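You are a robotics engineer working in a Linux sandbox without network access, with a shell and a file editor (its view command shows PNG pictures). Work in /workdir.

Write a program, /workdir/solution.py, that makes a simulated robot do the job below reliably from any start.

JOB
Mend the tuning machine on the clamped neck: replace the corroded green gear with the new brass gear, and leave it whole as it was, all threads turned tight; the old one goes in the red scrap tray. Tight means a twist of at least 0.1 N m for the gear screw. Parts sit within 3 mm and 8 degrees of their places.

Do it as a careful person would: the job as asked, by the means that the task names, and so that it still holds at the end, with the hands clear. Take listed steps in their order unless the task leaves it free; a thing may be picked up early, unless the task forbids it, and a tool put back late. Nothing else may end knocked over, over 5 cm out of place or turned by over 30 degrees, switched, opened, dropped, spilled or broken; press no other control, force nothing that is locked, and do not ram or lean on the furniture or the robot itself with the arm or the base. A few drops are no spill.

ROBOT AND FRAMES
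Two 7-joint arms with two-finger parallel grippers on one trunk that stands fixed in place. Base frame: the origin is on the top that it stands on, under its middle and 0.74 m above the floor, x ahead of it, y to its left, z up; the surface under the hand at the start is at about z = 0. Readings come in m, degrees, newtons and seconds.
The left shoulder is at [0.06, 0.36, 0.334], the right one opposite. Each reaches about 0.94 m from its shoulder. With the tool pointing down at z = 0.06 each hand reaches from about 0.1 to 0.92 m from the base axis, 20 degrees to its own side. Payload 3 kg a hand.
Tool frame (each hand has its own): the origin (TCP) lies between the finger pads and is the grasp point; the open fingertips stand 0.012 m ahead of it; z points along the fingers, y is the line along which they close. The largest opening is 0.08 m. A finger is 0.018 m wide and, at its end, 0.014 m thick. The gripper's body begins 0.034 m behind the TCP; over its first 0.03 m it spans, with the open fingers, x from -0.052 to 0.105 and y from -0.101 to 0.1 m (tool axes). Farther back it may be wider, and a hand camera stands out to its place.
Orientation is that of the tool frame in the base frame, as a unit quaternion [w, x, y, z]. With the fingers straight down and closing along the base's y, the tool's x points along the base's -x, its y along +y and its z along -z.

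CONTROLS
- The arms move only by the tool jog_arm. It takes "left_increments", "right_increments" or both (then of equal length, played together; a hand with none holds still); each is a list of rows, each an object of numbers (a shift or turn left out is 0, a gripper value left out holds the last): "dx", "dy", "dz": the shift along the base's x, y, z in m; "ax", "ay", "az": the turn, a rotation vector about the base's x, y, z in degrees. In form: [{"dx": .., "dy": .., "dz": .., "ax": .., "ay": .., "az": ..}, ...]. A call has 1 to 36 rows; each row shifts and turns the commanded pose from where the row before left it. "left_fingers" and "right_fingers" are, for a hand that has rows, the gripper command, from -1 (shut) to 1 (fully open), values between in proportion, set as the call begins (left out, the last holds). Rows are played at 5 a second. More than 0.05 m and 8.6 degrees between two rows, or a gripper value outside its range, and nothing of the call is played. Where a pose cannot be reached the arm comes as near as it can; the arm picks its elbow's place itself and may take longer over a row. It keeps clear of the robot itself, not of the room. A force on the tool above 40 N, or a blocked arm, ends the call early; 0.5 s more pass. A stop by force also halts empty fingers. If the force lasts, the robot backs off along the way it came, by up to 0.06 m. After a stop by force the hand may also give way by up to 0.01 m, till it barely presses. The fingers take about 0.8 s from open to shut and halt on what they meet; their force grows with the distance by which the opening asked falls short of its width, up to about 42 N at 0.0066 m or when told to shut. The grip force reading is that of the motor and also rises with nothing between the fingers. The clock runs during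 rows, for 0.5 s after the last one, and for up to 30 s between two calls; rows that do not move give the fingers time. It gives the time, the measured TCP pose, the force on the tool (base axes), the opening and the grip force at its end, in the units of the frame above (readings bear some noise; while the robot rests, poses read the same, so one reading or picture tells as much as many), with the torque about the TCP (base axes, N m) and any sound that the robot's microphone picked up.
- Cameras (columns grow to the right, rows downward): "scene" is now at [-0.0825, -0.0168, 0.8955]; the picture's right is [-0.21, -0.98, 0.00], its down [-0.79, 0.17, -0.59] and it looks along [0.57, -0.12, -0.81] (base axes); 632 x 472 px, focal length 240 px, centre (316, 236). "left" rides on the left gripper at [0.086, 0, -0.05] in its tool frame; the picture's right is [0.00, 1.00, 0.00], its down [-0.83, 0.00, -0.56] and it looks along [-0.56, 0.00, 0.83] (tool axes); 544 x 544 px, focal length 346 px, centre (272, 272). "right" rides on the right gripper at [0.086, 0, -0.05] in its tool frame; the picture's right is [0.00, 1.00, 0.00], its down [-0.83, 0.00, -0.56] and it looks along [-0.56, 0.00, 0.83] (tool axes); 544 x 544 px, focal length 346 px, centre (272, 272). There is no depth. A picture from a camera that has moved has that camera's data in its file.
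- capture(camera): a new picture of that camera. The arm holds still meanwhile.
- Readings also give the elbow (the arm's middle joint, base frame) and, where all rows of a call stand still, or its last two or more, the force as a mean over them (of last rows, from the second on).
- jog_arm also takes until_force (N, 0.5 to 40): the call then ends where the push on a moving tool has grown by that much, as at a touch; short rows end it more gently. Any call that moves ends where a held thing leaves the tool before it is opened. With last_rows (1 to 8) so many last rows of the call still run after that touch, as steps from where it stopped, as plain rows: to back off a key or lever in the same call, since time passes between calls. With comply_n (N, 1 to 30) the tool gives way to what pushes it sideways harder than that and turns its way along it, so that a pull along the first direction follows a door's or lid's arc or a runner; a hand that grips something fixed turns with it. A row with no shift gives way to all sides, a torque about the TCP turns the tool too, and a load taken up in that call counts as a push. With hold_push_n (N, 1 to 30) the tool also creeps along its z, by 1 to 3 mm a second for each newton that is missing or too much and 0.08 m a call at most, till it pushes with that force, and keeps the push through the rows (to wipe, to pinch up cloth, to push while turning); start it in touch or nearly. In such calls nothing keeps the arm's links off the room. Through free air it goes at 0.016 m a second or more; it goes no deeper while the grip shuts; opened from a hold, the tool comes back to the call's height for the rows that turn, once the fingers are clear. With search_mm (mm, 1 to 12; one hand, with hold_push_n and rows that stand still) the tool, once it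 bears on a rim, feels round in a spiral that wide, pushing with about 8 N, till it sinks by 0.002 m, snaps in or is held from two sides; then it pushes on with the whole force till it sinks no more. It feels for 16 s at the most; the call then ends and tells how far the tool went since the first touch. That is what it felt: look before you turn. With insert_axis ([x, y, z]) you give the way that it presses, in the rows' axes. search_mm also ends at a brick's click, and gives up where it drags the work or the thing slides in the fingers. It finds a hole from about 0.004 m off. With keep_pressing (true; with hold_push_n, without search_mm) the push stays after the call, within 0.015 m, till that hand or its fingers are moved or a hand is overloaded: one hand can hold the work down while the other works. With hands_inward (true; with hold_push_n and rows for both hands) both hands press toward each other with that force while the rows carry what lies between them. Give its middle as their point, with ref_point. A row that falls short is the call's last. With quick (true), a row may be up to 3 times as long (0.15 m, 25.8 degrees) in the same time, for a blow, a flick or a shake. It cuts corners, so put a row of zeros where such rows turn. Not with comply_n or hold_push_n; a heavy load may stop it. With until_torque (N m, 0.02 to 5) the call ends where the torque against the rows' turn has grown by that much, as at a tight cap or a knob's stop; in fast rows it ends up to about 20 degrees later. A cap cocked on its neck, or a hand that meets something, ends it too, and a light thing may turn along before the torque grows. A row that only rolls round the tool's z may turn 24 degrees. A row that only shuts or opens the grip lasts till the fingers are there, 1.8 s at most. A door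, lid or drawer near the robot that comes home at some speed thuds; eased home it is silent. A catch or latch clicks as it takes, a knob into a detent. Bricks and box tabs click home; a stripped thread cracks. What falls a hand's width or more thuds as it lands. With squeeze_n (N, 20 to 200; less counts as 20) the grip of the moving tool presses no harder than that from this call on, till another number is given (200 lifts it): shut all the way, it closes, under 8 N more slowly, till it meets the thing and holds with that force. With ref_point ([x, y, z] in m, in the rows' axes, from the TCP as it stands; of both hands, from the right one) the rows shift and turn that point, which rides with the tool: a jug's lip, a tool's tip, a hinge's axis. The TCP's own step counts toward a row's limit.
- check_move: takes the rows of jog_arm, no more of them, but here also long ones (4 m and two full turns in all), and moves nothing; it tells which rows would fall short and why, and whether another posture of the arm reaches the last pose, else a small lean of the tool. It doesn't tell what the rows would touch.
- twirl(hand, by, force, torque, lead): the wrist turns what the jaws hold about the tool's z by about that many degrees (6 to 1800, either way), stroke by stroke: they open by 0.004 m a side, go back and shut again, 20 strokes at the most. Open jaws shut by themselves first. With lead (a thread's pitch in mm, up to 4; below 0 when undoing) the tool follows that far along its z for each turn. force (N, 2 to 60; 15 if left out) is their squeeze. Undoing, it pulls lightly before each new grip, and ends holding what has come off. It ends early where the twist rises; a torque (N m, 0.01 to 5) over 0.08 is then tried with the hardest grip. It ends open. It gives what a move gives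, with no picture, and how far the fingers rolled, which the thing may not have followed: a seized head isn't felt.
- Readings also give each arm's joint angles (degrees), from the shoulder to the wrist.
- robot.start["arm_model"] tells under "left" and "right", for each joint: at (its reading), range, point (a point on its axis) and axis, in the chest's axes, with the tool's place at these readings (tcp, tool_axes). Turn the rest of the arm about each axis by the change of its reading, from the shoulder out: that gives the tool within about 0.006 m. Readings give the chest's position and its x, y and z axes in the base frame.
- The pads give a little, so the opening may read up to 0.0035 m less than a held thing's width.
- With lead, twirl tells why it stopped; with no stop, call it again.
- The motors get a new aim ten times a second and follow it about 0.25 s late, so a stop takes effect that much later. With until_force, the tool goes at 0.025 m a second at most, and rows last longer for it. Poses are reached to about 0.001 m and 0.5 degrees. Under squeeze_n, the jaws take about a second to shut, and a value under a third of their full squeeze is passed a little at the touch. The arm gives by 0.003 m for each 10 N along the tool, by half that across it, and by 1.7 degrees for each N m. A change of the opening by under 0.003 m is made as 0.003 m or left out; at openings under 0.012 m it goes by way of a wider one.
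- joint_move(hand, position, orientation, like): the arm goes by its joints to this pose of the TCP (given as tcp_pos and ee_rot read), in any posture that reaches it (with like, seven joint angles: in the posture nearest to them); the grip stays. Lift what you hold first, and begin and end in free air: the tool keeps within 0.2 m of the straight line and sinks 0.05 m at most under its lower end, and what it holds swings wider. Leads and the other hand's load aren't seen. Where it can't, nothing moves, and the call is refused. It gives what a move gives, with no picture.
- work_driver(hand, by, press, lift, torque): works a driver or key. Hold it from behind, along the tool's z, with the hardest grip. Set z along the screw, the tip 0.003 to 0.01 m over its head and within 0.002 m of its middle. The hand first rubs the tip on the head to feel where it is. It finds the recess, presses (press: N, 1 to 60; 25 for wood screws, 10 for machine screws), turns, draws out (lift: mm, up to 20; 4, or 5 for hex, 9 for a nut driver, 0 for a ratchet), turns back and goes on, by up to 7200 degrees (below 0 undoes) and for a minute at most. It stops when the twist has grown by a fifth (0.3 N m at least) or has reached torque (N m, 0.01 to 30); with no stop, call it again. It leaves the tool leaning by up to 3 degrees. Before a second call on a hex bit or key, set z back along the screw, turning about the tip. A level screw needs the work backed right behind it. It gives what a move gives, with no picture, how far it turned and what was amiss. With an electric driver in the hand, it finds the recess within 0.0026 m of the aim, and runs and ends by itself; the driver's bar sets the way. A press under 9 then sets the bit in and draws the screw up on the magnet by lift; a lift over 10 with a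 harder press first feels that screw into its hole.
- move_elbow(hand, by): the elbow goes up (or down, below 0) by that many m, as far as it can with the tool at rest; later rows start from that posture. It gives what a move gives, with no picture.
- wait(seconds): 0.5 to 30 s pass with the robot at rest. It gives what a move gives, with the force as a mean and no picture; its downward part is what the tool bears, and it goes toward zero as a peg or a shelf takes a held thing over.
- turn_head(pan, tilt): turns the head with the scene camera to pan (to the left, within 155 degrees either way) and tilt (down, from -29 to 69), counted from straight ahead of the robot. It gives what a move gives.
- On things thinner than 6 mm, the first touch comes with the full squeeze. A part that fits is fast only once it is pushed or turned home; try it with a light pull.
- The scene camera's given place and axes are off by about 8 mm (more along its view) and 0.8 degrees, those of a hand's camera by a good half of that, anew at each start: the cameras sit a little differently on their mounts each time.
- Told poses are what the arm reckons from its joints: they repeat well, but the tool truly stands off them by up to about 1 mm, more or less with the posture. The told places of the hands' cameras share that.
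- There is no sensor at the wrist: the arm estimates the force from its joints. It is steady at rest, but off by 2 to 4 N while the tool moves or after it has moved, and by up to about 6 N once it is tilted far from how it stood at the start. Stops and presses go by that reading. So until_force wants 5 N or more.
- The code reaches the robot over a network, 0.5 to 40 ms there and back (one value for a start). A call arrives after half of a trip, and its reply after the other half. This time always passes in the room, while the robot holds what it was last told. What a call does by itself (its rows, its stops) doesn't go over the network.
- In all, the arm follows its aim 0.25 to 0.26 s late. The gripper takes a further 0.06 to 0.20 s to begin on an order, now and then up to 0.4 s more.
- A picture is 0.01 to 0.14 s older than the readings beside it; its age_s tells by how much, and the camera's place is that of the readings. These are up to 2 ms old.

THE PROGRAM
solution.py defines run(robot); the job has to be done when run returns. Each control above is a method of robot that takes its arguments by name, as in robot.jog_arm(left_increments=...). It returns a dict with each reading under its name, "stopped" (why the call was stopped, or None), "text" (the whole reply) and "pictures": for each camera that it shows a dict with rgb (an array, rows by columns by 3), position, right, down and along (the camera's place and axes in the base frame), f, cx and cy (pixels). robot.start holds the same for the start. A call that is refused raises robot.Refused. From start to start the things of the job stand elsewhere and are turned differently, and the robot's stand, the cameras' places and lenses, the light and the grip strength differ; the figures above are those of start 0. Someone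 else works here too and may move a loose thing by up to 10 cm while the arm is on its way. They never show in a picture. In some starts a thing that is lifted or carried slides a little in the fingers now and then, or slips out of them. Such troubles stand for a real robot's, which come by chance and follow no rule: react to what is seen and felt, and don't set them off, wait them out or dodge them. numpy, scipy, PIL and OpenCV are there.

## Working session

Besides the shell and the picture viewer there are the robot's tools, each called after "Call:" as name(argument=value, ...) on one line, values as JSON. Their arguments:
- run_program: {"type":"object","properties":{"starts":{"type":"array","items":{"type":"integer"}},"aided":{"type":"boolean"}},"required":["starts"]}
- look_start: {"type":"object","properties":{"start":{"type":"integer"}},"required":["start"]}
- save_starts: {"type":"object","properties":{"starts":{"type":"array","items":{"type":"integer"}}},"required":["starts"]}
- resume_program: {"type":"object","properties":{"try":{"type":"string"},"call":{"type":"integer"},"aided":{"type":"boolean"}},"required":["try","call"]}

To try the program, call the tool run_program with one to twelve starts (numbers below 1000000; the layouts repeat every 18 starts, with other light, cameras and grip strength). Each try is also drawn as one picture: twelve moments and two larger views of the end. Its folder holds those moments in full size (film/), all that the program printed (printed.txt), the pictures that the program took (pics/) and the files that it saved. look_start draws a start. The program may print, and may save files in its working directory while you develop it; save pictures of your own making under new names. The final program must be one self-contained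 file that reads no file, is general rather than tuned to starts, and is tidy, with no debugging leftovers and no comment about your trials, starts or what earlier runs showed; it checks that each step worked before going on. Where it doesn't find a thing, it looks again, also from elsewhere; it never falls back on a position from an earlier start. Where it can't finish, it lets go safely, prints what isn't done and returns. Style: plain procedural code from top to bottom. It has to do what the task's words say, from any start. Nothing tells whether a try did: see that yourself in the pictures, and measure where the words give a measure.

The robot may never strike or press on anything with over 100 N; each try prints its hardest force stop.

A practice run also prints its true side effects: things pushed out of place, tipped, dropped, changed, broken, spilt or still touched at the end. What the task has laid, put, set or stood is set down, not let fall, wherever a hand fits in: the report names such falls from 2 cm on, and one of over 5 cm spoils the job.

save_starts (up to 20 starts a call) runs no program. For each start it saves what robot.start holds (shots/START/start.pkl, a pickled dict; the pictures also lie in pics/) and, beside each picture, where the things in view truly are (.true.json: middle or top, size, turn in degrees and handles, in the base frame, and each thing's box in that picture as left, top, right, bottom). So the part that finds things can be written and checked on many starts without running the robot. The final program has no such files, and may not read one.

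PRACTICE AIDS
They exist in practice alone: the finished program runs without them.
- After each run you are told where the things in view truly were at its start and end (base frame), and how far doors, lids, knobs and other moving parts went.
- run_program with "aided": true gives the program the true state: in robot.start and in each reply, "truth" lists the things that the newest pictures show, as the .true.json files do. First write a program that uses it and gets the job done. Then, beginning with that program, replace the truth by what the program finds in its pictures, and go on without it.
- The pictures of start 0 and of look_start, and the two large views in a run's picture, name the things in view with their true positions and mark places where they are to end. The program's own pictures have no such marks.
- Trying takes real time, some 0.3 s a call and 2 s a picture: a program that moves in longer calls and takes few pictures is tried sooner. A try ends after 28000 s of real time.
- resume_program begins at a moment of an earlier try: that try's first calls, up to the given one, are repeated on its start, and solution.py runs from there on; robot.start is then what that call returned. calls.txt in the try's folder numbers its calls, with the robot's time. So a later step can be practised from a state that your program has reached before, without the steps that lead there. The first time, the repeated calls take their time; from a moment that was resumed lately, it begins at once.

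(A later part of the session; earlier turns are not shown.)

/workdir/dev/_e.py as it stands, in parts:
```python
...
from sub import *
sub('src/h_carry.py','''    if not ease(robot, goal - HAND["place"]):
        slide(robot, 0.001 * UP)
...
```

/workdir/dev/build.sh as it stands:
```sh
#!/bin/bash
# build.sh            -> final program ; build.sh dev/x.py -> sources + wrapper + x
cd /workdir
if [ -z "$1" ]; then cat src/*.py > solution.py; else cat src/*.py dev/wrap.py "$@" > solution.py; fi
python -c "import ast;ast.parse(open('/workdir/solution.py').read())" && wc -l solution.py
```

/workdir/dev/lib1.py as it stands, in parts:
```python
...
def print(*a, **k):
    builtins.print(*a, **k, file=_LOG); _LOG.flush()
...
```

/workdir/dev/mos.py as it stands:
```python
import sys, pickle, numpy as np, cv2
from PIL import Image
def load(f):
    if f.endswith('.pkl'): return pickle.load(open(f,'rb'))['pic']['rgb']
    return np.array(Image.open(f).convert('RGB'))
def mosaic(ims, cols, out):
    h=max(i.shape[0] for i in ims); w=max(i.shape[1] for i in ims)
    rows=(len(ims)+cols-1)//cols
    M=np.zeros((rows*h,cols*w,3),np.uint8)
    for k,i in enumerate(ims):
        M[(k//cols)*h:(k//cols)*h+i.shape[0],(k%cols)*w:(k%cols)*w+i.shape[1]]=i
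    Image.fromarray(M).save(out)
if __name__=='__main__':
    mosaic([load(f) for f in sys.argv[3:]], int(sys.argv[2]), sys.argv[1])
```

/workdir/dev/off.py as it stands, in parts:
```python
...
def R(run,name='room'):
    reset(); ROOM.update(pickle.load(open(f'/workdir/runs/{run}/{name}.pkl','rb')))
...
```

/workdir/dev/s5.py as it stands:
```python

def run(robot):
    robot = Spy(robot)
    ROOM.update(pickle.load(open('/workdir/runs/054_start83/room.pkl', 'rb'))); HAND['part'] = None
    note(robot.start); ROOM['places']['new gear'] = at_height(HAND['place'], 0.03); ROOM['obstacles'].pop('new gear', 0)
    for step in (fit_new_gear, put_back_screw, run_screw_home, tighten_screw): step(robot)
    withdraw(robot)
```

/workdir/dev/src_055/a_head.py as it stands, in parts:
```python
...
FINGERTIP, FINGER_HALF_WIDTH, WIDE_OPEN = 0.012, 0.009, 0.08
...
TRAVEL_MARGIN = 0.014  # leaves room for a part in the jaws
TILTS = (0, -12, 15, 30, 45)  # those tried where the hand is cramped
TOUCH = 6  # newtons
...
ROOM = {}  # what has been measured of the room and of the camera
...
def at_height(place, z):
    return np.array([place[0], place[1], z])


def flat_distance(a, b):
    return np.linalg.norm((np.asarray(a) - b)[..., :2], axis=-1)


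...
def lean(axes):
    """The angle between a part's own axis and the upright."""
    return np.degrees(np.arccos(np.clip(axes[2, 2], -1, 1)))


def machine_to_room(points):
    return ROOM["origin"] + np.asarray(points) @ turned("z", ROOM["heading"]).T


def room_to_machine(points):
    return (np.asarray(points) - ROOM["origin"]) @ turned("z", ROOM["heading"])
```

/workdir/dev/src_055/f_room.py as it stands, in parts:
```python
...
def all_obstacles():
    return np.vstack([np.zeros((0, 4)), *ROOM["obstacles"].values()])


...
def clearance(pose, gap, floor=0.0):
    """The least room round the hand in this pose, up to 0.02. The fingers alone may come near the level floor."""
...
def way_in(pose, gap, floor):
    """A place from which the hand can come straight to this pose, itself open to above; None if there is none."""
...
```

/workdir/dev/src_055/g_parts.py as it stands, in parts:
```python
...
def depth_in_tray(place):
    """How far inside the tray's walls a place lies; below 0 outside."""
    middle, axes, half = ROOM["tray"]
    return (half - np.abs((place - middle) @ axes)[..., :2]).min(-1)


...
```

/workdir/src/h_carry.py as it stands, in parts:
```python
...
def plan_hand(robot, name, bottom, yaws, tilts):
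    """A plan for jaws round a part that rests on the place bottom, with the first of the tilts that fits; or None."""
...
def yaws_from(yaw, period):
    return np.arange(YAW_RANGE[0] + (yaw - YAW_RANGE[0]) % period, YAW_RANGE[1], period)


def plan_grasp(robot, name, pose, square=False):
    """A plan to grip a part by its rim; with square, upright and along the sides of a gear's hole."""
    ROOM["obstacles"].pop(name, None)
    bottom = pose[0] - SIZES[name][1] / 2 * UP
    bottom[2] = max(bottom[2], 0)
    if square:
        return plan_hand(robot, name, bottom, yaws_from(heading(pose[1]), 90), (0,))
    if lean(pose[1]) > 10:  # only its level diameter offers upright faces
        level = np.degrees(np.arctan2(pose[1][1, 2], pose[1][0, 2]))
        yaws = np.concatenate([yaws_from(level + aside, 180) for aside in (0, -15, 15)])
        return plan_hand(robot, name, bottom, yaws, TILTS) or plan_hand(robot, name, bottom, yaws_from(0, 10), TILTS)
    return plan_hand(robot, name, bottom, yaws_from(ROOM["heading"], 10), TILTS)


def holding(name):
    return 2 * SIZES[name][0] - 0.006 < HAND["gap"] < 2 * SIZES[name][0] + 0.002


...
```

```bash
cd /workdir && export OMP_NUM_THREADS=1 OPENBLAS_NUM_THREADS=1 && tail -40 runs/057_start153/log.txt | cut -c1-220; cat > /tmp/t1.py <<'E'
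exec(open('/workdir/dev/off.py').read())
R('057_start153')
print(ROOM['origin'],ROOM['heading'],ROOM['places'],ROOM['offset'])
print({k:(len(v),v[:,:3].min(0),v[:,:3].max(0)) for k,v in ROOM['obstacles'].items()})
p=ROOM['places']['new gear']
print('machine frame',room_to_machine(p))
obs=dict(ROOM['obstacles'])
for tilt in TILTS:
  out=[]
  for yaw in range(-50,195,20):
    height = 0.008 / 6 + FINGERTIP * np.cos(np.radians(tilt)) + FINGER_HALF_WIDTH * abs(np.sin(np.radians(tilt)))
    r=[]
    for k in obs:
        if k=='new gear': continue
        ROOM['obstacles']={k:obs[k]}
        r.append((clearance((at_height(p,height),yaw,tilt),0.032,0.001),k))
    m=min(r); out.append('%d:%s %.1f'%(yaw,m[1][:4],m[0]*1e3))
  print(tilt,out)
E
python /tmp/t1.py
```

```text
 247  303.5    > locate  new gear
 259  317.7          = fit_part new gear [v50, v51, v52] [(-90.7 64.3 4.0), h0.0 l0.0] [0.002, 0.002, 0.009] [0, 0, 45] -> [[(-91.5 62.1 8.1), h27.4 l0.0], 0.01925]
 259  317.7          = fit_part new gear [v50, v51, v52] [(-91.5 62.1 8.1), h27.4 l0.0] [0.002, 0.002, 0.005] [35, 35, 22.5] -> [[(-90.1 60.1 2.5), h37.0 l34.4], 0.0245]
 259  317.7          = fit_part new gear [v50, v51, v52] [(-91.5 62.1 4.0), h27.4 l0.0] [0.002, 0.002, 0] [0, 0, 4.5] -> [[(-88.3 61.7 4.0), h29.8 l0.0], 0.01629]
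 259  317.7        = resting_pose new gear [v50, v51, v52] (-90.7 64.3 4.0) -> [[(-88.3 61.7 4.0), h29.8 l0.0], 0.01629]
 259  317.7          = fit_part new gear [v50, v51, v52] [(-110.9 -15.8 4.0), h0.0 l0.0] [0.002, 0.002, 0.009] [0, 0, 45] -> [[(-111.8 -14.7 4.6), h-28.7 l0.0], 0.7367]
 259  317.7          = fit_part new gear [v50, v51, v52] [(-111.8 -14.7 4.6), h-28.7 l0.0] [0.002, 0.002, 0.005] [35, 35, 22.5] -> [[(-111.8 -14.7 4.7), h-28.7 l0.9], 0.7378]
 259  317.7          = fit_part new gear [v50, v51, v52] [(-111.8 -14.7 4.0), h-28.7 l0.0] [0.002, 0.002, 0] [0, 0, 4.5] -> [[(-111.7 -15.0 4.0), h-28.8 l0.0], 0.716]
 259  317.7        = resting_pose new gear [v50, v51, v52] (-110.9 -15.8 4.0) -> [[(-111.7 -15.0 4.0), h-28.8 l0.0], 0.716]
 259  317.7      = part_in_views new gear [v50, v51, v52] [(-90.7 64.3 4.0)] 0.3 -> [(-111.7 -15.0 4.0), h-28.8 l0.0]
 269  327.9          = fit_part new gear [v53, v54, v55] [(-111.7 -15.0 4.0), h0.0 l0.0] [0.002, 0.002, 0.009] [0, 0, 45] -> [[(-111.5 -14.7 4.5), h-28.9 l0.0], 0.7705]
 269  327.9          = fit_part new gear [v53, v54, v55] [(-111.5 -14.7 4.5), h-28.9 l0.0] [0.002, 0.002, 0.005] [35, 35, 22.5] -> [[(-111.6 -14.8 4.5), h-28.8 l0.8], 0.7712]
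 269  327.9          = fit_part new gear [v53, v54, v55] [(-111.5 -14.7 4.0), h-28.9 l0.0] [0.002, 0.002, 0] [0, 0, 4.5] -> [[(-111.4 -14.7 4.0), h-29.0 l0.0], 0.7612]
 269  327.9        = resting_pose new gear [v53, v54, v55] (-111.7 -15.0 4.0) -> [[(-111.4 -14.7 4.0), h-29.0 l0.0], 0.7612]
 269  327.9      = part_in_views new gear [v53, v54, v55] [(-111.7 -15.0 4.0)] 0.3 -> [(-111.4 -14.7 4.0), h-29.0 l0.0]
 269  327.9    < locate  -> [[(-111.4 -14.7 4.0), h-29.0 l0.0], [v53, v54, v55]]
 269  327.9       TRUE new brass gear (-110.9 -14.5 4.0) 151.0 0
 269  327.9      = post_seen v53 -> (0.0 0.0 0.0)
 269  327.9      = post_seen v54 -> (0.0 0.0 0.0)
 269  327.9      = post_seen v55 -> (0.0 0.0 0.0)
 269  327.9    = on_post new gear [(-111.4 -14.7 4.0), h-29.0 l0.0] [v53, v54, v55] 0.062 -> False
 269  327.9    = plan_grasp  new gear [(-111.4 -14.7 4.0), h-29.0 l0.0] -> None
 269  327.9    = plan_grasp  new gear [(-111.4 -14.7 4.0), h-29.0 l0.0] -> None
 269  327.9    > pick_up  new gear [(-111.4 -14.7 4.0), h-29.0 l0.0] None
 269  327.9      > rake_out  new gear (-111.4 -14.7 4.0)
 269  327.9        > find_driver 
 279  340.1        < find_driver  -> [(-335.0 -92.3 133.0), h-29.5 l0.0]
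 279  340.1        > plan_driver  [(-335.0 -92.3 133.0), h-29.5 l0.0]
 283  340.1        < plan_driver  -> [(-335.0 -92.3 133.0), 0.4641, 10]
 283  340.1        > take_driver  [(-335.0 -92.3 133.0), 0.4641, 10]
 290  356.1        < take_driver  -> True
 290  356.1        = plan_rake  (-111.4 -14.7 6.0) -> None
 290  356.1  > put_back_driver 
 291  358.1    JM [28.7, -30.7, 11.1, 160.9, 13.8, 58.2, 28.9] [28.7, -30.4, 11.1, 161.0, 13.9, 57.8, 28.9]
 292  358.1    JM done [28.7, -30.4, 11.2, 161.0, 13.9, 57.8, 28.9] [-0.027, -0.389, 0.6481] 0.0247
 296  361.3       TRUE load [   0.4    0.7 -129.6] centre in hand [ -0.8   0.6 -50.9] room (-335.9 -91.5 192.0) yaw -179.0 tilt 1 [0.115, 0.27] gap 0.0247 screw 129.0
 308  379.6    STOP stopped in row 20 (right hand): the force on the tool changed by as much as was asked; the commanded pose now lies on the row's line, as far along as  (-335.5 -91.3 132.5) [-2.0, 0.6, 0.6] 0.0247
 310  386.8  < put_back_driver  -> None
 312  389.4  ELBOW [-0.0649, -0.4091, 0.632] [27.5, -38.6, 9.9, 149.9, 12.1, 76.9, 30.5] [(-335.8 -91.7 241.9), 0.695, 9.984]
 312  389.4  END
[ 0.6289 -0.0545  0.    ] -0.14056181927963776 {'old gear': array([ 0.4423, -0.0092,  0.008 ]), 'washer': array([ 0.499 , -0.1148,  0.002 ]), 'new gear': array([ 0.5175, -0.0692,  0.004 ])} [0.0002 0.0004 0.0004]
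{'machine': (5582, array([ 0.5582, -0.2146,  0.    ]), array([0.7457, 0.0586, 0.078 ])), 'tall': (1975, array([ 0.048, -0.472,  0.032]), array([ 0.696, -0.104,  0.232])), 'tray': (360, array([ 0.383 , -0.0715,  0.    ]), array([0.5012, 0.0529, 0.02  ])), 'washer': (65, array([ 0.4899, -0.1239,  0.    ]), array([ 0.5081, -0.1057,  0.013 ])), 'old gear': (65, array([ 0.4282, -0.0234,  0.004 ]), array([0.4564, 0.0049, 0.019 ])), 'new gear': (65, array([ 0.5034, -0.0833,  0.    ]), array([ 0.5316, -0.0551,  0.015 ]))}
machine frame [-0.1114 -0.015   0.004 ]
0 ['-50:mach -1.0', '-30:mach -1.0', '-10:mach -1.0', '10:tray -4.0', '30:tray -4.0', '50:tray -4.0', '70:tray -2.7', '90:mach -1.0', '110:mach -1.0', '130:mach -1.0', '150:mach -1.0', '170:mach -1.0', '190:tray -4.0']
-12 ['-50:mach -1.0', '-30:mach -1.0', '-10:mach -1.0', '10:tray -4.0', '30:tray -4.0', '50:tray -2.6', '70:mach -1.0', '90:mach -1.0', '110:mach -1.0', '130:mach -1.0', '150:mach -1.0', '170:mach -1.0', '190:tray -1.0']
15 ['-50:mach -1.0', '-30:mach -1.0', '-10:mach -1.0', '10:mach -1.0', '30:tray -4.0', '50:tray -4.0', '70:tray -3.5', '90:mach -1.0', '110:mach -1.0', '130:mach -1.0', '150:mach -1.0', '170:mach -0.4', '190:tray -4.0']
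30 ['-50:mach -1.0', '-30:mach -1.0', '-10:mach -1.0', '10:mach -1.0', '30:tray -4.0', '50:tray -4.0', '70:tray -3.5', '90:mach -1.0', '110:mach -1.0', '130:mach -1.0', '150:mach -1.0', '170:tall -4.2', '190:tray -4.0']
45 ['-50:mach -1.0', '-30:mach -1.0', '-10:mach -1.0', '10:mach -1.0', '30:tray -4.0', '50:tray -4.0', '70:tray -4.0', '90:tray -2.9', '110:tray -4.0', '130:tray -4.0', '150:tall -4.7', '170:tall -5.9', '190:tray -4.0']
```

```bash
cd /workdir && cat src/j_driver.py src/z_run.py src/i_screw.py
```

```text
# -------------------------------------------------------------------------- working with the driver

def keep_driver(place):
    """The standing driver is an obstacle of its own, in place of what the pictures gave of it."""
    tall = ROOM["obstacles"]["tall"]
    ROOM["obstacles"].update(tall=tall[(flat_distance(tall[:, :3], place) > 0.04) | (tall[:, 2] < BLOCK_TOP + 0.01)],
                             driver=as_balls(at_height(place, 0) + np.arange(0.07, 0.155, 0.01)[:, None] * UP, 0.018))


def handle_seen(views):
    """The pose of a driver that stands under these views, from the six-sided cut that they share; or None."""
    grid = level_grid(at_height(np.mean([view["place"] for view in views], 0), HANDLE_TOP), 0.03, 0.00025)
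    shared = np.prod([sample(colour(view, "green"), project(view, grid)) for view in views], 0) > 0.5
    for cells in blobs(shared, 3, 100)[:1]:
        points = grid[tuple(cells.astype(int).T[::-1])]
        around = (points - points.mean(0)) @ [1, 1j, 0]
        sixfold = -(around ** 6).sum() / (np.abs(around) ** 6).sum()
        if 0.85 < len(points) * 0.00025 ** 2 / (np.sqrt(12) * HANDLE_RADIUS ** 2) < 1.3 and abs(sixfold) > 0.05:
            return at_height(points.mean(0), HOLE_BOTTOM + DRIVER_GRIP), turned("z", np.angle(sixfold, deg=True) / 6)
    return None


def find_driver(robot):
    """The pose of the driver in its block, with a flat facing its x; None if it is not seen standing."""
    grip(robot, WIDE_OPEN)
    tuck_elbow(robot)
    for x, y in DRIVER_VIEWS:
        view = look(robot, machine_to_room([x, y, 0]), SURVEY_HEIGHT)
        for pixels in blobs(colour(view, "green"), 3, 400)[:4]:
            flat = on_level(view, pixels, DRIVER_GRIP)[:, :2].astype(np.float32)
            if not 24 < min(cv2.minAreaRect(flat * 1000)[1]) < 36:
                continue
            place = on_level(view, outline_middle(pixels), 0.12)
            pose = handle_seen([look(robot, place + [0, side, 0], 0.193) for side in (0.03, -0.03)])
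            if pose:
                keep_driver(pose[0])
                return pose
    return None


def plan_driver(robot, driver):
    """A pose in which the hand can take the driver by two flats and draw it out; or None.

    The hand is always tilted: upright, this near to the shoulder, it would make the elbow swing out to the wall.
    """
    ROOM["obstacles"].pop("driver")
    yaw = wrapped(heading(driver[1]) + 30, 60)
    ways = [[(at_height(driver[0], z), yaw, tilt) for z in np.linspace(driver[0][2], DRIVER_CARRY, 4)]
            for tilt in (10, 20, 30, 40)]
    ways = [way for way in ways if all(clearance(pose, DRIVER_OPENING) > 0.008 for pose in way)]
    keep_driver(driver[0])
    return next((way[0] for way in ways if all(in_reach(robot, pose) for pose in way)), None)


def hole_seen(view):
    """The hole in the driver's block as this view shows it; where it was, if it does not show."""
    (place, _), score = fit_shape(HOLE, [view], (ROOM["hole"], np.eye(3)), (0.008, 0.008, 0), NONE)
    return place if score > STILL_THERE else ROOM["hole"]


def lift_to_carry(robot):
    """True if the hand got to the height at which the driver's tip clears the block and the headstock."""
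    slide(robot, (DRIVER_CARRY - HAND["place"][2]) * UP, 0.004, until_force=12)
    return HAND["place"][2] > DRIVER_CARRY - 0.005


def carry_driver(robot, pose):
    return lift_to_carry(robot) and travel(robot, pose) and holding("driver")


def leave_driver(robot):
    grip(robot, DRIVER_OPENING)
    HAND["part"] = None
    lift_to_carry(robot)
    keep_driver(ROOM["over hole"][0])


def see_tip(view):
    """Keep where the driver's tip is in the hand's frame, from a view that shows it against the plain block.

    How far it has slid down in the jaws does not show when the tilted camera looks along it.
    """
    slip = 0.013 if HAND["tilt"] < 15 else 0
    hanging = tool_place(view) - 0.7 * slip * UP, turned("z", HAND["yaw"])
    pose, _ = fit_shape(BLADE, [view], hanging, (0, 0, slip), (1.5, 4, 0), blur=0.001)
    (place, axes), score = fit_shape(BLADE, [view], pose, (0.0005, 0.0003, 0.003), (0.6, 0.8, 0))
    if score > LEAST_SCORE["driver"]:
        HAND["load"] = (place - DRIVER_GRIP * axes[:, 2] - tool_place(view)) @ view["tool"]


def take_driver(robot, pose):
    """True if the driver hangs in the jaws, over the hole from which it was drawn."""
    ROOM["over hole"] = at_height(pose[0], DRIVER_CARRY), *pose[1:]
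    grip(robot, DRIVER_OPENING)
    if travel(robot, ROOM["over hole"]) and move(robot, pose, 0.005, until_force=TOUCH):
        grip(robot, 0)
    if not (holding("driver") and lift_to_carry(robot) and holding("driver")):
        leave_driver(robot)
        return False
    HAND.update(part="driver", load=-DRIVER_GRIP * UP @ HAND["axes"])
    ROOM.update(hole=at_height(pose[0], BLOCK_TOP), posture=HAND["posture"])
    ROOM["obstacles"].pop("driver")
    see_tip(take_view(robot))
    return True


def tip_height():
    return (HAND["place"] + HAND["axes"] @ HAND["load"])[2]


def sink_tip(robot, z, slow):
    """Go down till the tip touches something, or is at least as low as z however it is held; True if it is."""
    extra = HAND["place"][2] - tip_height() - DRIVER_GRIP
    return ease(robot, (z + DRIVER_GRIP - HAND["place"][2]) * UP, slow + max(extra, 0))


def lower_tip(robot, seen, mouth, nudge=NONE):
    """Bring the tip over the opening that the function seen finds at the height mouth; True if it sinks in freely."""
    slide(robot, (mouth + 0.024 - tip_height()) * UP, 0.005, until_force=TOUCH)
    centre_over(robot, lambda view: seen(view) + nudge, HAND["load"])
    return sink_tip(robot, mouth - 0.009, 0.013)


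def turn_driver(robot, angles):
    """Turn the driver about its tip in these steps, clockwise below 0; the twist that the arm then reads."""
    jog(robot, [row(turn=angle * UP) for angle in angles], ref_point=(HAND["axes"] @ HAND["load"]).tolist())
    return HAND["twist"]


def idle_twist(robot):
    """What the arm reads while it turns the driver in free air; it is not nought, and it changes with the posture."""
    return np.mean([turn_driver(robot, [-TWIST_STEP]) for _ in range(TWIST_READINGS)])


def drive_screw(robot):
    """True if the screw is tight: it gave more twist than the same turn gives afterwards in free air."""
    def may_turn():
        return HAND["yaw"] > YAW_RANGE[0] + 15 and holding("driver") and not HAND["stopped"]

    if not carry_driver(robot, (ROOM["origin"] + DRIVER_CARRY * UP, YAW_RANGE[1] - 30, HAND["tilt"])):
        return False
    idle = idle_twist(robot)
    for _ in range(ATTEMPTS):
        if not may_turn() or lower_tip(robot, post_seen, HEAD_TOP):
            break
        slide(robot, -0.003 * UP, 0.001)  # the arm's give now presses the tip into the recess
        twists = [idle] * TWIST_READINGS
        while np.mean(twists) < idle + TWIST_AIM and may_turn():
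            twists = twists[1:] + [turn_driver(robot, [-TWIST_STEP])]
        jog(robot, [row(turn=UP)] * 5 + [row(0.002 * UP, 0.5 * UP)] * 5)  # under twist, the tip is jammed in the recess
        if not (lift_to_carry(robot) and holding("driver")):
            break
        turn_driver(robot, [(TWIST_READINGS * TWIST_STEP - 7.5) / 3] * 3)
        idle = idle_twist(robot)
        if np.mean(twists) > idle + TWIST_SURE:
            return True
    return False


def put_back_driver(robot):
    """Stand the driver in its hole again, unless it has slipped out of the jaws."""
    if lift_to_carry(robot):
        take_posture(robot, ROOM["posture"])
    for nudge in [(0, 0)] * 2 + list(circle(0.0015, 6)):
        deep = False
        if carry_driver(robot, ROOM["over hole"]):
            see_tip(take_view(robot))
            if lower_tip(robot, hole_seen, BLOCK_TOP, at_height(nudge, 0)):
                sink_tip(robot, HOLE_BOTTOM - 0.004, 0.008)
                deep = tip_height() < (HOLE_BOTTOM + BLOCK_TOP) / 2
        if deep or not holding("driver"):
            leave_driver(robot)
            return
    raise Unfinished("the driver does not go back into its block")


def driver_clears(tip, axis):
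    """Whether the driver, with a gear round its tip, is clear of all obstacles."""
    balls = all_obstacles()
    along = (balls[:, :3] - tip) @ axis
    room = np.linalg.norm(np.cross(balls[:, :3] - tip, axis), axis=1) - balls[:, 3]
    needed = np.select([balls[:, 2] < GEAR_THICK, along < SHAFT_LENGTH], [0.01, 0.005], 0.016)
    return (room > needed)[(along > -0.01) & (along < DRIVER_LENGTH)].all()


def plan_rake(robot, gear):
    """The hand's pose from which the driver goes lengthwise into a gear's hole, its axis and the pull; or None."""
    for slant, spot in product((0, -15, -30), free_spots(ROOM["table view"])[:60]):
        axis, tilt, pull = turned("y", slant)[:, 2], HAND["tilt"] + slant, at_height(spot - gear, 0)
        turns = gear + np.array([RAKE_RUN * axis, NONE, pull, pull + RAKE_RUN * axis])
        tips = np.vstack([np.linspace(a, b, 40) for a, b in zip(turns, turns[1:])])
        poses = [(tip - hand_axes(0, tilt) @ HAND["load"], 0, tilt) for tip in tips[::5]]
        if (all(driver_clears(tip, axis) for tip in tips)
                and all(clearance(pose, HAND["gap"]) > 0.008 for pose in poses)
                and all(in_reach(robot, pose) for pose in poses[::8])):
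            return poses[0], axis, pull
    return None


def rake_out(robot, name, place):
    """Draw a gear out of a cramped place on the table, with the driver's tip in its hole."""
    driver = name != "washer" and place[2] < GEAR_THICK and find_driver(robot)
    pose = driver and plan_driver(robot, driver)
    if pose and not take_driver(robot, pose):
        return
    plan = pose and plan_rake(robot, place + GEAR_THICK / 4 * UP)
    if not plan:
        raise Unfinished(f"the hand cannot get at the {name}")
    start, axis, pull = plan
    if carry_driver(robot, start):
        ease(robot, -(RAKE_RUN + 0.012) * axis, 0.016)
        slide(robot, 0.002 * axis)
        if tip_height() < GEAR_THICK - 0.002 and slide(robot, pull, 0.004, until_force=TOUCH):
            ROOM["places"][name] = place + pull
        slide(robot, RAKE_RUN * axis, 0.006)
    put_back_driver(robot)


# ---------------------------------------------------------------------------------- the job's steps

def on_post(name, pose, views, seat):
    post = np.mean([post_seen(view) for view in views], 0)
    return (flat_distance(pose[0], post) < 0.0022 and lean(pose[1]) < 6
            and abs(pose[0][2] - SIZES[name][1] / 2 - seat) < 0.002)


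def look_things_over(robot):
    """Nothing is taken apart before the tray and the new gear have been seen."""
    keep_part("old gear", (ROOM["origin"] + (GEAR_TOP - GEAR_THICK / 2) * UP, np.eye(3)))
    keep_part("washer", (ROOM["origin"] + (WASHER_TOP - WASHER_THICK / 2) * UP, np.eye(3)))
    ROOM["table view"] = find_tray(robot)
    locate(robot, "new gear")


def undo_screw(robot):
    """A touch on the head, whose height is known, first corrects the hand's height."""
    ROOM["droop"] = np.clip(feel_head(robot), -0.003, 0.003)
    ROOM["offset"] = ROOM["offset"] - ROOM["droop"] * UP
    raised, strokes = 0, THREAD_STROKES
    for _ in range(ATTEMPTS):
        made = turn_screw(robot, raised, strokes, False)
        raised = feel_head(robot)
        if made and raised > 0.75 * THREAD_LENGTH:
            return
        strokes = 1 + max(1, round((1 - raised / THREAD_LENGTH) * THREAD_STROKES))
    raise Unfinished("the screw does not come up")


def take_off_screw(robot):
    """The washer is lifted with the loose screw hanging in it, and the two are stood on the table."""
    for _ in range(ATTEMPTS):
        pose, _ = locate(robot, "washer")
        if pose[0][2] < 0.03:
            return
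        plan = plan_grasp(robot, "washer", pose)
        if not pick_up(robot, "washer", pose, plan):
            continue
        if HAND["stopped"]:  # the thread still holds the screw
            move(robot, plan[0], 0.002, until_force=TOUCH)
            let_go(robot, "washer", plan[2], 0.03 * UP)
            turn_screw(robot, 0.75 * THREAD_LENGTH, 2, False)
        else:
            lay_aside(robot, "washer")
    raise Unfinished("the screw and its washer do not come off")


def scrap_old_gear(robot):
    placed = False
    for _ in range(ATTEMPTS):
        find_tray(robot)
        pose, _ = locate(robot, "old gear")
        if placed and depth_in_tray(pose[0]) > 0.01 and pose[0][2] < TRAY_FLOOR + GEAR_THICK:
            return
        plan = plan_grasp(robot, "old gear", pose)
        placed = pick_up(robot, "old gear", pose, plan) and lay_in_tray(robot, "old gear")
    raise Unfinished("the old gear does not get into the tray")


def fit_new_gear(robot):
    for _ in range(ATTEMPTS):
        pose, views = locate(robot, "new gear")
        if on_post("new gear", pose, views, PLATE_TOP):
            return
        plan = plan_grasp(robot, "new gear", pose, square=True) if lean(pose[1]) < 10 else None
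        if not pick_up(robot, "new gear", pose, plan or plan_grasp(robot, "new gear", pose)):
            continue
        if plan:
            put_on_post(robot, "new gear", PLATE_TOP)
        else:
            lay_aside(robot, "new gear")
    raise Unfinished("the new gear does not go on its post")


def put_back_screw(robot):
    for _ in range(ATTEMPTS):
        pose, views = locate(robot, "washer")
        if on_post("washer", pose, views, GEAR_TOP):
            return
        plan = plan_grasp(robot, "washer", pose)
        if not pick_up(robot, "washer", pose, plan):
            continue
        if plan[0][2] == 0:
            put_on_post(robot, "washer", GEAR_TOP)
        else:
            lay_aside(robot, "washer")
    raise Unfinished("the screw and its washer do not go back")


def run_screw_home(robot):
    raised, strokes = THREAD_LENGTH, THREAD_STROKES
    for _ in range(ATTEMPTS):
        turn_screw(robot, raised, strokes, True)
        raised = feel_head(robot)
        if raised < -0.5 * THREAD_LENGTH:
            raise Unfinished("the screw has fallen out of its washer")
        if raised < 0.2 * THREAD_LENGTH:
            break
        strokes = 1 + max(1, round(raised / THREAD_LENGTH * THREAD_STROKES))
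    else:
        raise Unfinished("the screw does not go home")
    if flat_distance(locate(robot, "washer")[0][0], ROOM["origin"]) > WASHER_RADIUS / 2:
        raise Unfinished("the washer has come out from under the screw")


def tighten_screw(robot):
    """With the driver, through which the twist can be felt; failing that, as far as the fingers can."""
    tight = False
    for _ in range(ATTEMPTS):
        driver = find_driver(robot)
        if tight and driver:
            return
        pose = driver and plan_driver(robot, driver)
        if not pose:
            break
        if take_driver(robot, pose):
            tight = drive_screw(robot)
            put_back_driver(robot)
    if tight:
        raise Unfinished("the screw is tight, but the driver does not stand in its block")
    turn_screw(robot, 0, SLOW_STROKES, True, pace=5)
    raise Unfinished("the driver cannot be used, and the twist that the fingers gave the screw is too small to be felt")


def withdraw(robot):
    """Put down whatever is still held, and lift the open hand clear."""
    with suppress(Unfinished):
        if HAND["part"] == "driver":
            put_back_driver(robot)
        elif HAND["part"] and holding(HAND["part"]):
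            lay_aside(robot, HAND["part"])
    if HAND["part"] and holding(HAND["part"]):  # no free place: it is left on whatever lies under it
        slide(robot, -HAND["place"][2] * UP, 0.002, until_force=TOUCH)
    grip(robot, HAND["gap"] + 0.006)
    rise(robot)


def run(robot):
    ROOM.update(mount=np.zeros(7), white=np.ones(3), offset=NONE, droop=0.0, obstacles={}, places={})
    HAND["part"] = None
    note(robot.start)
    steps = [("find the machine", survey), ("find the tray and the new gear", look_things_over),
             ("undo the screw", undo_screw), ("take off the screw and washer", take_off_screw),
             ("put the old gear in the tray", scrap_old_gear), ("fit the new gear", fit_new_gear),
             ("put back the washer and screw", put_back_screw), ("run the screw home", run_screw_home),
             ("tighten the screw and put the driver back", tighten_screw)]
    for number, (_, step) in enumerate(steps):
        try:
            step(robot)
        except (Unfinished, robot.Refused) as trouble:
            print(f"Stopped, since {trouble}. Not done: " + ", ".join(words for words, _ in steps[number:]) + ".")
            break
    else:
        print("The new gear is on, its screw is tight and the old gear lies in the tray.")
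    withdraw(robot)


# -------------------------------------------------------------------------------- turning the screw

def come_over_screw(robot, gap):
    """Returns the hand's height at which its fingertips would be level with the top of the seated screw."""
    grip(robot, gap)
    if not travel(robot, (ROOM["origin"] + (HEAD_TOP + FINGERTIP + 0.022) * UP, np.mean(YAW_RANGE), 0)):
        raise Unfinished("the way to the screw is blocked")
    slide(robot, -0.012 * UP)
    return centre_over(robot, post_seen, NONE) + HEAD_TOP + FINGERTIP


def feel_head(robot):
    """How far the screw stands raised above its seat, by a touch with the shut jaws."""
    level = come_over_screw(robot, 0)
    if slide(robot, -0.014 * UP, 0.0006, until_force=5):
        raise Unfinished("there is no screw on the post")
    note(robot.wait(seconds=0.5))
    raised = HAND["place"][2] - level
    slide(robot, 0.01 * UP)
    return raised


def roll(robot, yaw, pace=23):
    """Turn the hand about its own axis to this yaw, by at most pace degrees a row."""
    count = 1 + int(abs(yaw - HAND["yaw"]) / pace)
    return jog(robot, [row(turn=(HAND["yaw"] - yaw) / count * HAND["axes"][:, 2])] * count)


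def stroke(robot, tighten, follow, pace):
    """Turn the screw by its head through the wrist's whole range; False if the jaws do not find the head."""
    start, end = YAW_RANGE[::-1] if tighten else YAW_RANGE
    roll(robot, start)
    grip(robot, 0)
    held = 2 * HEAD_RADIUS - 0.004 < HAND["gap"] < 2 * HEAD_RADIUS + 0.001
    turned_through = held and slide(robot, follow * UP) and roll(robot, end, pace)
    grip(robot, SCREW_OPENING)
    return turned_through


def turn_screw(robot, raised, strokes, tighten, pace=23):
    """Turn a screw that stands raised this far above its seat; True if all the strokes were made.

    The fingertips go up or down with the head and stay off the washer, whose edge they could catch.
    """
    level = come_over_screw(robot, SCREW_OPENING)
    heights = np.maximum(raised + np.arange(strokes + 1) * THREAD_LENGTH / THREAD_STROKES * (-1 if tighten else 1), 0)
    if not ease(robot, (level + heights[0] - HEAD_GRIP - HAND["place"][2]) * UP):
        slide(robot, 0.0015 * UP)
    centre_over(robot, post_seen, NONE)
    made = all(stroke(robot, tighten, follow, pace) for follow in np.diff(heights))
    roll(robot, np.mean(YAW_RANGE))
    slide(robot, 0.025 * UP)
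    return made
```

```bash
cd /workdir && export OMP_NUM_THREADS=1 OPENBLAS_NUM_THREADS=1 && cat > /tmp/t1.py <<'E'
exec(open('/workdir/dev/off.py').read())
R('057_start153')
p=ROOM['places']['new gear']; ROOM['obstacles'].pop('new gear')
obs=dict(ROOM['obstacles'])
t0=time.time()
for tilt in (-25,-20,-16,-12,-6,0,8,15,19,22,26,30,37,45):
  out=[]
  for yaw in range(-55,196,5):
    height = 0.008 / 6 + FINGERTIP * np.cos(np.radians(tilt)) + FINGER_HALF_WIDTH * abs(np.sin(np.radians(tilt)))
    pose=(at_height(p,height),yaw,tilt)
    c=clearance(pose,0.032,0.001)
    if c>=0: out.append('%d:%.1f%s'%(yaw,c*1e3,'' if way_in(pose,0.032,0.001) is not None else 'x'))
  print(tilt,out)
print(time.time()-t0)
E
python /tmp/t1.py; cat src/c_cam.py | head -80; grep -n "def finger_boxes" -A8 src/*.py
```

```text
-25 []
-20 []
-16 ['-15:0.4', '-10:0.6', '-5:0.8']
-12 []
-6 []
0 []
8 []
15 []
19 ['165:3.2', '170:3.8', '175:2.1']
22 ['165:4.3', '170:0.7']
26 ['160:2.3']
30 ['155:1.1']
37 ['150:0.6']
45 []
1.6467156410217285


# --------------------------------------------------------------------------------------- the camera

def make_view(picture):
    axes = Rotation.from_matrix(np.array([picture["right"], picture["down"], picture["along"]], float).T).as_matrix()
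    return {"rgb": (picture["rgb"] * ROOM["white"]).astype(np.float32), "place": np.array(picture["position"], float),
            "axes": axes, "f": float(picture["f"]), "middle": np.array([picture["cx"], picture["cy"]], float) - 0.5,
            "tool": axes @ turned("xz", [-CAMERA_LEAN, 90]).T, "gap": HAND["gap"],
            "reading": HAND["place"] - ROOM["offset"]}


def take_view(robot):
    note(robot.wait(seconds=0.5))
    return make_view(robot.capture(camera="right")["pictures"]["right"])


def camera(view, mount=None):
    """Place and axes of a view, corrected by the mount: the camera's shift and turn on the hand, and the arm's sag."""
    mount = ROOM["mount"] if mount is None else mount
    return (view["place"] + view["axes"] @ mount[:3] + mount[6] * UP,
            view["axes"] @ Rotation.from_rotvec(mount[3:6]).as_matrix())


def tool_place(view):
    """Where the hand was in this view; steadier than its reading."""
    return view["place"] + (ROOM["mount"][6] - ROOM["droop"]) * UP - view["tool"] @ CAMERA_PLACE


def project(view, points, mount=None):
    place, axes = camera(view, mount)
    local = (np.asarray(points) - place) @ axes
    return view["f"] * local[..., :2] / np.maximum(local[..., 2:], 1e-3) + view["middle"]


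def rays(view, pixels):
    place, axes = camera(view)
    flat = (np.asarray(pixels, float) - view["middle"]) / view["f"]
    return place, np.concatenate([flat, np.ones_like(flat[..., :1])], -1) @ axes.T


def on_level(view, pixels, z):
    """Where the pixels' rays meet the level z."""
    place, way = rays(view, pixels)
    return place + way * (z - place[2]) / np.minimum(way[..., 2:], -1e-6)


def crossing(views, pixels):
    """The point nearest to one ray of each view, and by how many pixels it misses them."""
    left, right = np.zeros((3, 3)), np.zeros(3)
    for view, pixel in zip(views, pixels):
        place, way = rays(view, pixel)
        across = np.eye(3) - np.outer(unit(way), unit(way))
        left, right = left + across, right + across @ place
    point = np.linalg.lstsq(left, right, rcond=None)[0]
    return point, max(np.linalg.norm(project(view, point) - pixel) for view, pixel in zip(views, pixels))


def level_grid(centre, reach, cell):
    steps = np.arange(-round(reach / cell), round(reach / cell) + 1) * cell
    x, y = np.meshgrid(steps, steps, indexing="ij")
    return np.dstack([x, y, np.zeros_like(x)]) + centre


def sample(image, pixels):
    """The image's values at a 2-D array of pixel positions; 0 outside it."""
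    pixels = np.asarray(pixels, np.float32)
    return cv2.remap(np.asarray(image, np.float32), pixels[..., 0], pixels[..., 1], cv2.INTER_LINEAR)


def blurred(image, sigma):
    return cv2.GaussianBlur(image, (0, 0), sigma)


def disc(diameter):
    return cv2.getStructuringElement(cv2.MORPH_ELLIPSE, (diameter, diameter))


def corners(box):
    return np.array([[x, y, z] for x in box[0:2] for y in box[2:4] for z in box[4:6]])
src/c_cam.py:92:def finger_boxes(gap):
src/c_cam.py-93-    boxes = []
src/c_cam.py-94-    for half, thick, back, front in ((FINGER_HALF_WIDTH, 0.014, -0.006, FINGERTIP), (0.011, 0.027, -0.036, -0.006)):
src/c_cam.py-95-        for side in (-1, 1):
src/c_cam.py-96-            boxes.append((-half, half, *sorted((side * gap / 2, side * (gap / 2 + thick))), back, front))
src/c_cam.py-97-    return boxes
src/c_cam.py-98-
src/c_cam.py-99-
src/c_cam.py-100-def uncovered(view, bodies):
```

```bash
cd /workdir && export OMP_NUM_THREADS=1 OPENBLAS_NUM_THREADS=1 && python - <<'E'
import re
p='src/h_carry.py'; s=open(p).read()
old=s[s.index('    if lean(pose[1]) > 10:  # only its level'):s.index('def holding(')]
new='''    tries = [(yaws_from(ROOM["heading"], 10), TILTS), (yaws_from(ROOM["heading"], 5), TILTS + TILTS_BETWEEN)]
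    if lean(pose[1]) > 10:  # only its level diameter offers upright faces
        level = np.degrees(np.arctan2(pose[1][1, 2], pose[1][0, 2]))
        tries.insert(0, (np.concatenate([yaws_from(level + aside, 180) for aside in (0, -15, 15)]), TILTS))
    return next(filter(None, (plan_hand(robot, name, bottom, yaws, tilts) for yaws, tilts in tries)), None)


'''
s=s.replace(old,new); open(p,'w').write(s)
p='src/a_head.py'; s=open(p).read()
s=s.replace('TILTS = (0, -12, 15, 30, 45)  # those tried where the hand is cramped','TILTS, TILTS_BETWEEN = (0, -12, 15, 30, 45), (20, 25, 8, 37, -16)  # those tried where the hand is cramped')
open(p,'w').write(s)
E
sed -i 's/TILTS + TILTS_BETWEEN/TILTS_BETWEEN + TILTS/' src/h_carry.py
cat > /tmp/t2.py <<'E'
exec(open('/workdir/dev/off.py').read())
in_reach=lambda *a:True
R('057_start153')
ROOM['obstacles'].pop('new gear')
balls=all_obstacles()
for y in np.arange(0.12,-0.13,-0.015):
    line=''
    for x in np.arange(-0.2,0.0,0.01):
        p=machine_to_room([x,y,0])
        low=balls[balls[:,2]<0.012]
        if flat_distance(low[:,:3],p).min()<0.016 or depth_in_tray(p)>0: line+='.'; continue
        if plan_hand(None,'new gear',p,yaws_from(ROOM['heading'],10),TILTS): line+='o'
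        elif plan_hand(None,'new gear',p,yaws_from(ROOM['heading'],5),TILTS_BETWEEN+TILTS): line+='+'
        else: line+='#'
    print('%6.3f'%y,line,flush=True)
E
time python /tmp/t2.py
```

```text
 0.120 o..ooooooooooooooooo
 0.105 ....oooooooooooooo##
 0.090 .....+oooooooooo####
 0.075 ......o#oooooo+#####
 0.060 .......#+oooo#######
 0.045 ........#oooo#######
 0.030 .........oooo#######
 0.015 .........oooo#######
 0.000 .......#+oooo#######
-0.015 .....##+o+oooo######
-0.030 ..++ooo+oooooo######
-0.045 oooooo...ooooo######
-0.060 ooooo.....oooo+#####
-0.075 ooooo.....ooooo+####
-0.090 ooooooooooooo+###...
-0.105 ooooooooooo######...
-0.120 oooooooo#########...
real	6m3.338s
user	4m56.497s
sys	1m6.541s
```

```bash
cd /workdir && sed -i "s#054_start83#057_start153#; s#; ROOM\['places'\]\['new gear'\] = at_height(HAND\['place'\], 0.03)##" dev/s5.py && cat dev/s5.py && dev/build.sh dev/full.py dev/s5.py
```

```text
def run(robot):
    robot = Spy(robot)
    ROOM.update(pickle.load(open('/workdir/runs/057_start153/room.pkl', 'rb'))); HAND['part'] = None
    note(robot.start); ROOM['obstacles'].pop('new gear', 0)
    for step in (fit_new_gear, put_back_screw, run_screw_home, tighten_screw): step(robot)
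    withdraw(robot)
1629 solution.py
```

Call:
resume_program(try="057_start153", call=259, aided=true)

```text
start 153: the program ran to its end; ended at 709 s after 329 calls; force stops 0; side effects: none; picture: runs/058_start153/film.png
truly, at the start (base frame, m): new brass gear middle [0.538, 0.01, 0.004], turned 160.0 degrees; thick gear washer middle [0.629, -0.055, 0.072], turned 180.0 degrees; gear screw middle [0.629, -0.055, 0.071], turned -180.0 degrees; corroded green gear middle [0.629, -0.055, 0.066], turned 180.0 degrees; tray top [0.442, -0.009, 0.004], turned -57.0 degrees; leaflet middle [0.389, -0.344, 0.133], turned -178.0 degrees; green cross screwdriver middle [0.294, -0.146, 0.082], turned -180.0 degrees; red scrap tray middle [0.442, -0.009, 0.011], turned -57.0 degrees
truly, at the end (base frame, m): new brass gear middle [0.629, -0.055, 0.066], turned 179.0 degrees; corroded green gear middle [0.442, -0.01, 0.008], turned 150.0 degrees; tray top [0.442, -0.009, 0.004], turned -57.0 degrees; green cross screwdriver middle [0.294, -0.144, 0.082], turned 180.0 degrees; leaflet middle [0.389, -0.344, 0.133], turned -178.0 degrees; red scrap tray middle [0.442, -0.009, 0.011], turned -57.0 degrees
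```

```bash
cd /workdir && grep -E "plan_grasp|STOP|TRUE|on_post|drive_screw|Stopped" runs/058_start153/log.txt | cut -c1-200 | head -50; python dev/post.py 058
```

```text
  11  326.6       TRUE new brass gear (-110.9 -14.5 4.0) 151.0 0
  11  326.6    = on_post new gear [(-111.4 -14.5 4.0), h-29.0 l0.0] [v1, v2, v3] 0.062 -> False
  11  326.6    = plan_grasp  new gear [(-111.4 -14.5 4.0), h-29.0 l0.0] -> None
  12  326.6    = plan_grasp  new gear [(-111.4 -14.5 4.0), h-29.0 l0.0] -> [[(-111.4 -14.5 15.7), 169.9, 20], (-111.4 -14.5 50.7), 0.037]
  28  356.5      STOP stopped in row 11 (right hand): the force on the tool changed by as much as was asked; the commanded pose now lies on the row's line, as far along as  (-129.7 140.4 16.6) [-2.3, 
  40  369.4       TRUE new brass gear (-128.9 139.5 4.0) 94.0 0
  40  369.4    = on_post new gear [(-129.3 139.9 4.0), h3.4 l0.0] [v5, v6, v7] 0.062 -> False
  41  369.4    = plan_grasp  new gear [(-129.3 139.9 4.0), h3.4 l0.0] -> [[(-129.3 139.9 13.3), 3.353, 0], (-129.3 139.9 48.3), 0.037]
  49  382.6    > put_on_post  new gear 0.062
  55  389.3         TRUE new brass gear (0.1 -1.5 86.0) -180.0 0
  65  398.5      STOP stopped in row 17 (right hand): the force on the tool changed by as much as was asked; the commanded pose now lies on the row's line, as far along as  (0.9 -0.2 82.1) [-1.8, 0.7,
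  66  402.6      STOP stopped in row 3 (right hand): it sank and bears again, or is held from two sides; the commanded pose is now the measured one (-0.5 1.6 74.8) [-1.4, 0.3, 2.7] 0.0268
  69  405.9    < put_on_post  -> True
  80  417.2       TRUE new brass gear (0.1 -0.5 66.0) -177.0 0
  80  417.2    = on_post new gear [(-0.2 0.1 66.0), h2.7 l0.0] [v13, v14, v15] 0.062 -> True
  90  426.8       TRUE thick gear washer (-129.9 -60.5 2.0) 178.0 0
  90  426.8       TRUE gear screw (-128.9 -60.5 7.0) 129.0 0
  90  426.8    = on_post washer [(-129.8 -60.4 2.0), h0.0 l0.0] [v16, v17, v18] 0.07 -> False
  91  426.8    = plan_grasp  washer [(-129.8 -60.4 2.0), h0.0 l0.0] -> [[(-129.8 -60.4 12.7), 69.86, 0], (-129.8 -60.4 47.7), 0.027]
  99  440.5        STOP stopped in row 4 (right hand): the force on the tool changed by as much as was asked; the commanded pose now lies on the row's line, as far along as t (-129.0 -58.1 12.2) [-1.0
 102  444.8    > put_on_post  washer 0.07
 115  459.8      STOP stopped in row 27 (right hand): the force on the tool changed by as much as was asked; the commanded pose now lies on the row's line, as far along as  (-0.2 0.9 83.1) [-1.8, 0.5,
 117  462.0    < put_on_post  -> True
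 127  472.3       TRUE thick gear washer (0.1 -1.5 72.0) -162.0 0
 127  472.3       TRUE gear screw (0.1 -0.5 75.0) 162.0 0
 127  472.3    = on_post washer [(0.3 -1.0 72.0), h0.0 l0.0] [v23, v24, v25] 0.07 -> True
 185  553.5       TRUE gear screw (0.1 -0.5 71.0) 127.0 0
 191  561.9      STOP stopped in row 22 (right hand): the force on the tool changed by as much as was asked; the commanded pose now lies on the row's line, as far along as  (-0.1 0.6 89.6) [-1.5, 1.3,
 204  574.3       TRUE thick gear washer (0.1 -1.5 72.0) -163.0 0
 204  574.3       TRUE gear screw (0.1 -0.5 71.0) 127.0 0
 225  602.1    > drive_screw 
 239  616.8         TRUE load [  -0.6   -0.3 -128.5] centre in hand [  0.7  -0.6 -50.4] room (2.1 -1.5 192.0) yaw -39.0 tilt 0 [0.114, 0.269] gap 0.0247 screw 127.0
 250  628.0      STOP stopped in row 22 (right hand): the force on the tool changed by as much as was asked; the commanded pose now lies on the row's line, as far along as  (0.2 0.6 204.0) [-0.5, 1.1,
 297  665.6    < drive_screw  -> True
 303  671.4         TRUE load [   0.4    0.9 -129.9] centre in hand [ -0.5   0.3 -51.2] room (-334.9 -92.5 191.0) yaw 180.0 tilt 0 [0.114, 0.269] gap 0.025 screw 86.0
 315  689.9      STOP stopped in row 21 (right hand): the force on the tool changed by as much as was asked; the commanded pose now lies on the row's line, as far along as  (-334.6 -91.1 132.9) [-1.8,
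 327  706.4     TRUE end centre in hand [ -37.3   31.7 -141.3] room (-334.9 -89.5 82.0) yaw 180.0 tilt 1 [0.004, 0.159] gap 0.0798 screw 86.0
 327  706.4     TRUE new brass gear (0.1 -0.5 66.0) 179.0 0
 327  706.4     TRUE thick gear washer (0.1 -1.5 72.0) -173.0 0
 327  706.4     TRUE gear screw (0.1 -0.5 71.0) 86.0 0
```

View /workdir/runs/058_start153/film.png

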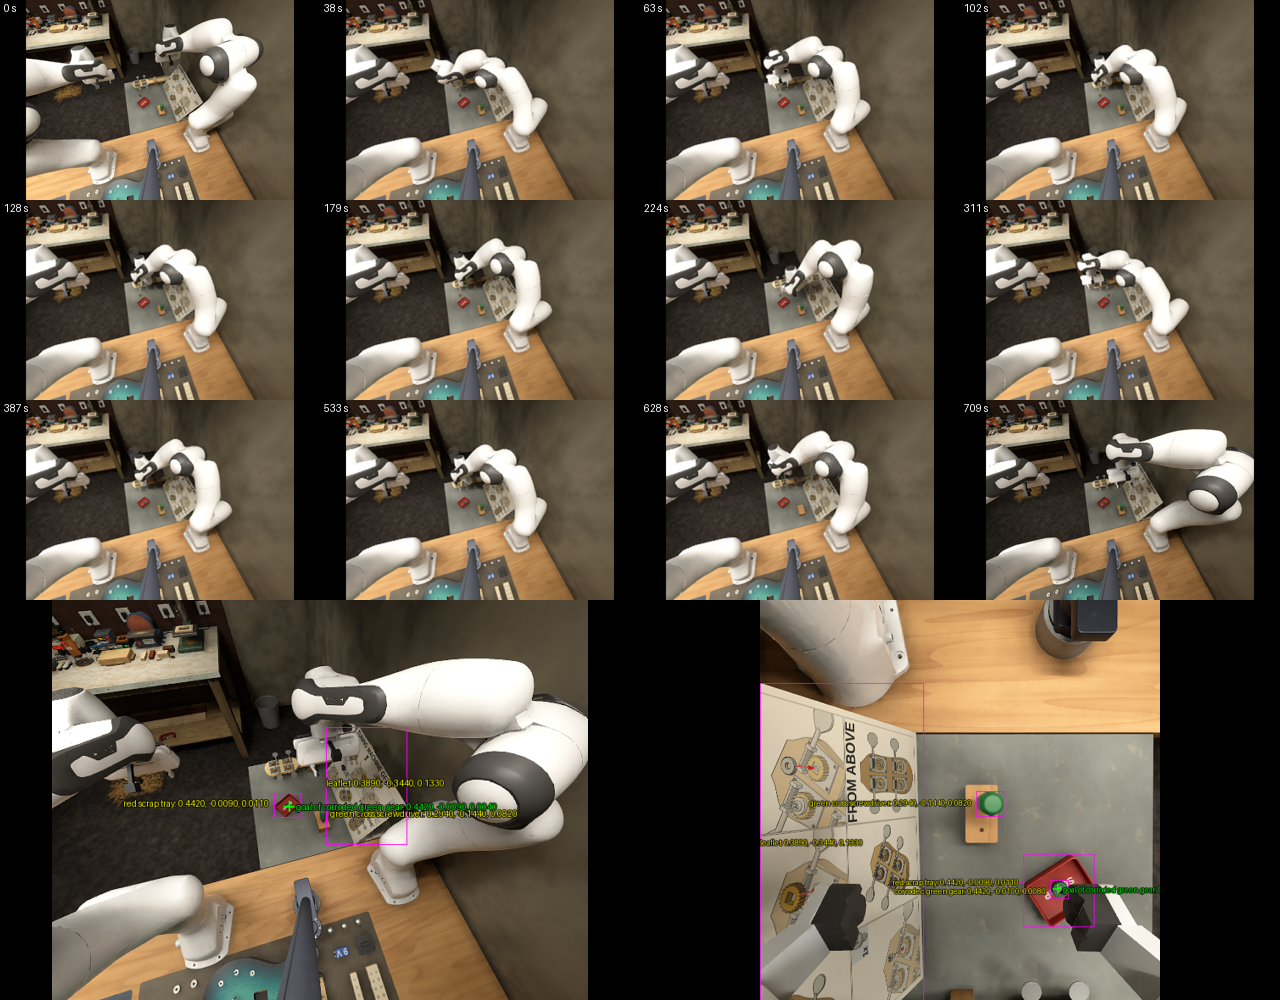

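```bash
cd /workdir && rm -rf dev/src_058 && cp -r src dev/src_058 && dev/build.sh && awk 'length>120' solution.py; python - <<'E'
import ast,re,collections
s=open('/workdir/solution.py').read(); t=ast.parse(s)
names=[]
for n in t.body:
    if isinstance(n,(ast.FunctionDef,ast.ClassDef)): names.append(n.name)
    elif isinstance(n,ast.Assign):
        for x in ast.walk(n.targets[0]):
            if isinstance(x,ast.Name): names.append(x.id)
    elif isinstance(n,(ast.Import,ast.ImportFrom)): names+= [a.asname or a.name for a in n.names]
print([n for n in names if len(re.findall(r'\b'+n+r'\b',s))<2],[n for n,c in collections.Counter(names).items() if c>1])
print(re.findall(r'.*(?:open\(|pickle|truth|print\().*',s))
E
python -m pyflakes solution.py 2>&1 | head; cp solution.py dev/cand_059.py
```

```text
1516 solution.py
[] []
['            print(f"Stopped, since {trouble}. Not done: " + ", ".join(words for words, _ in steps[number:]) + ".")', '        print("The new gear is on, its screw is tight and the old gear lies in the tray.")']
python3.13: No module named pyflakes
```

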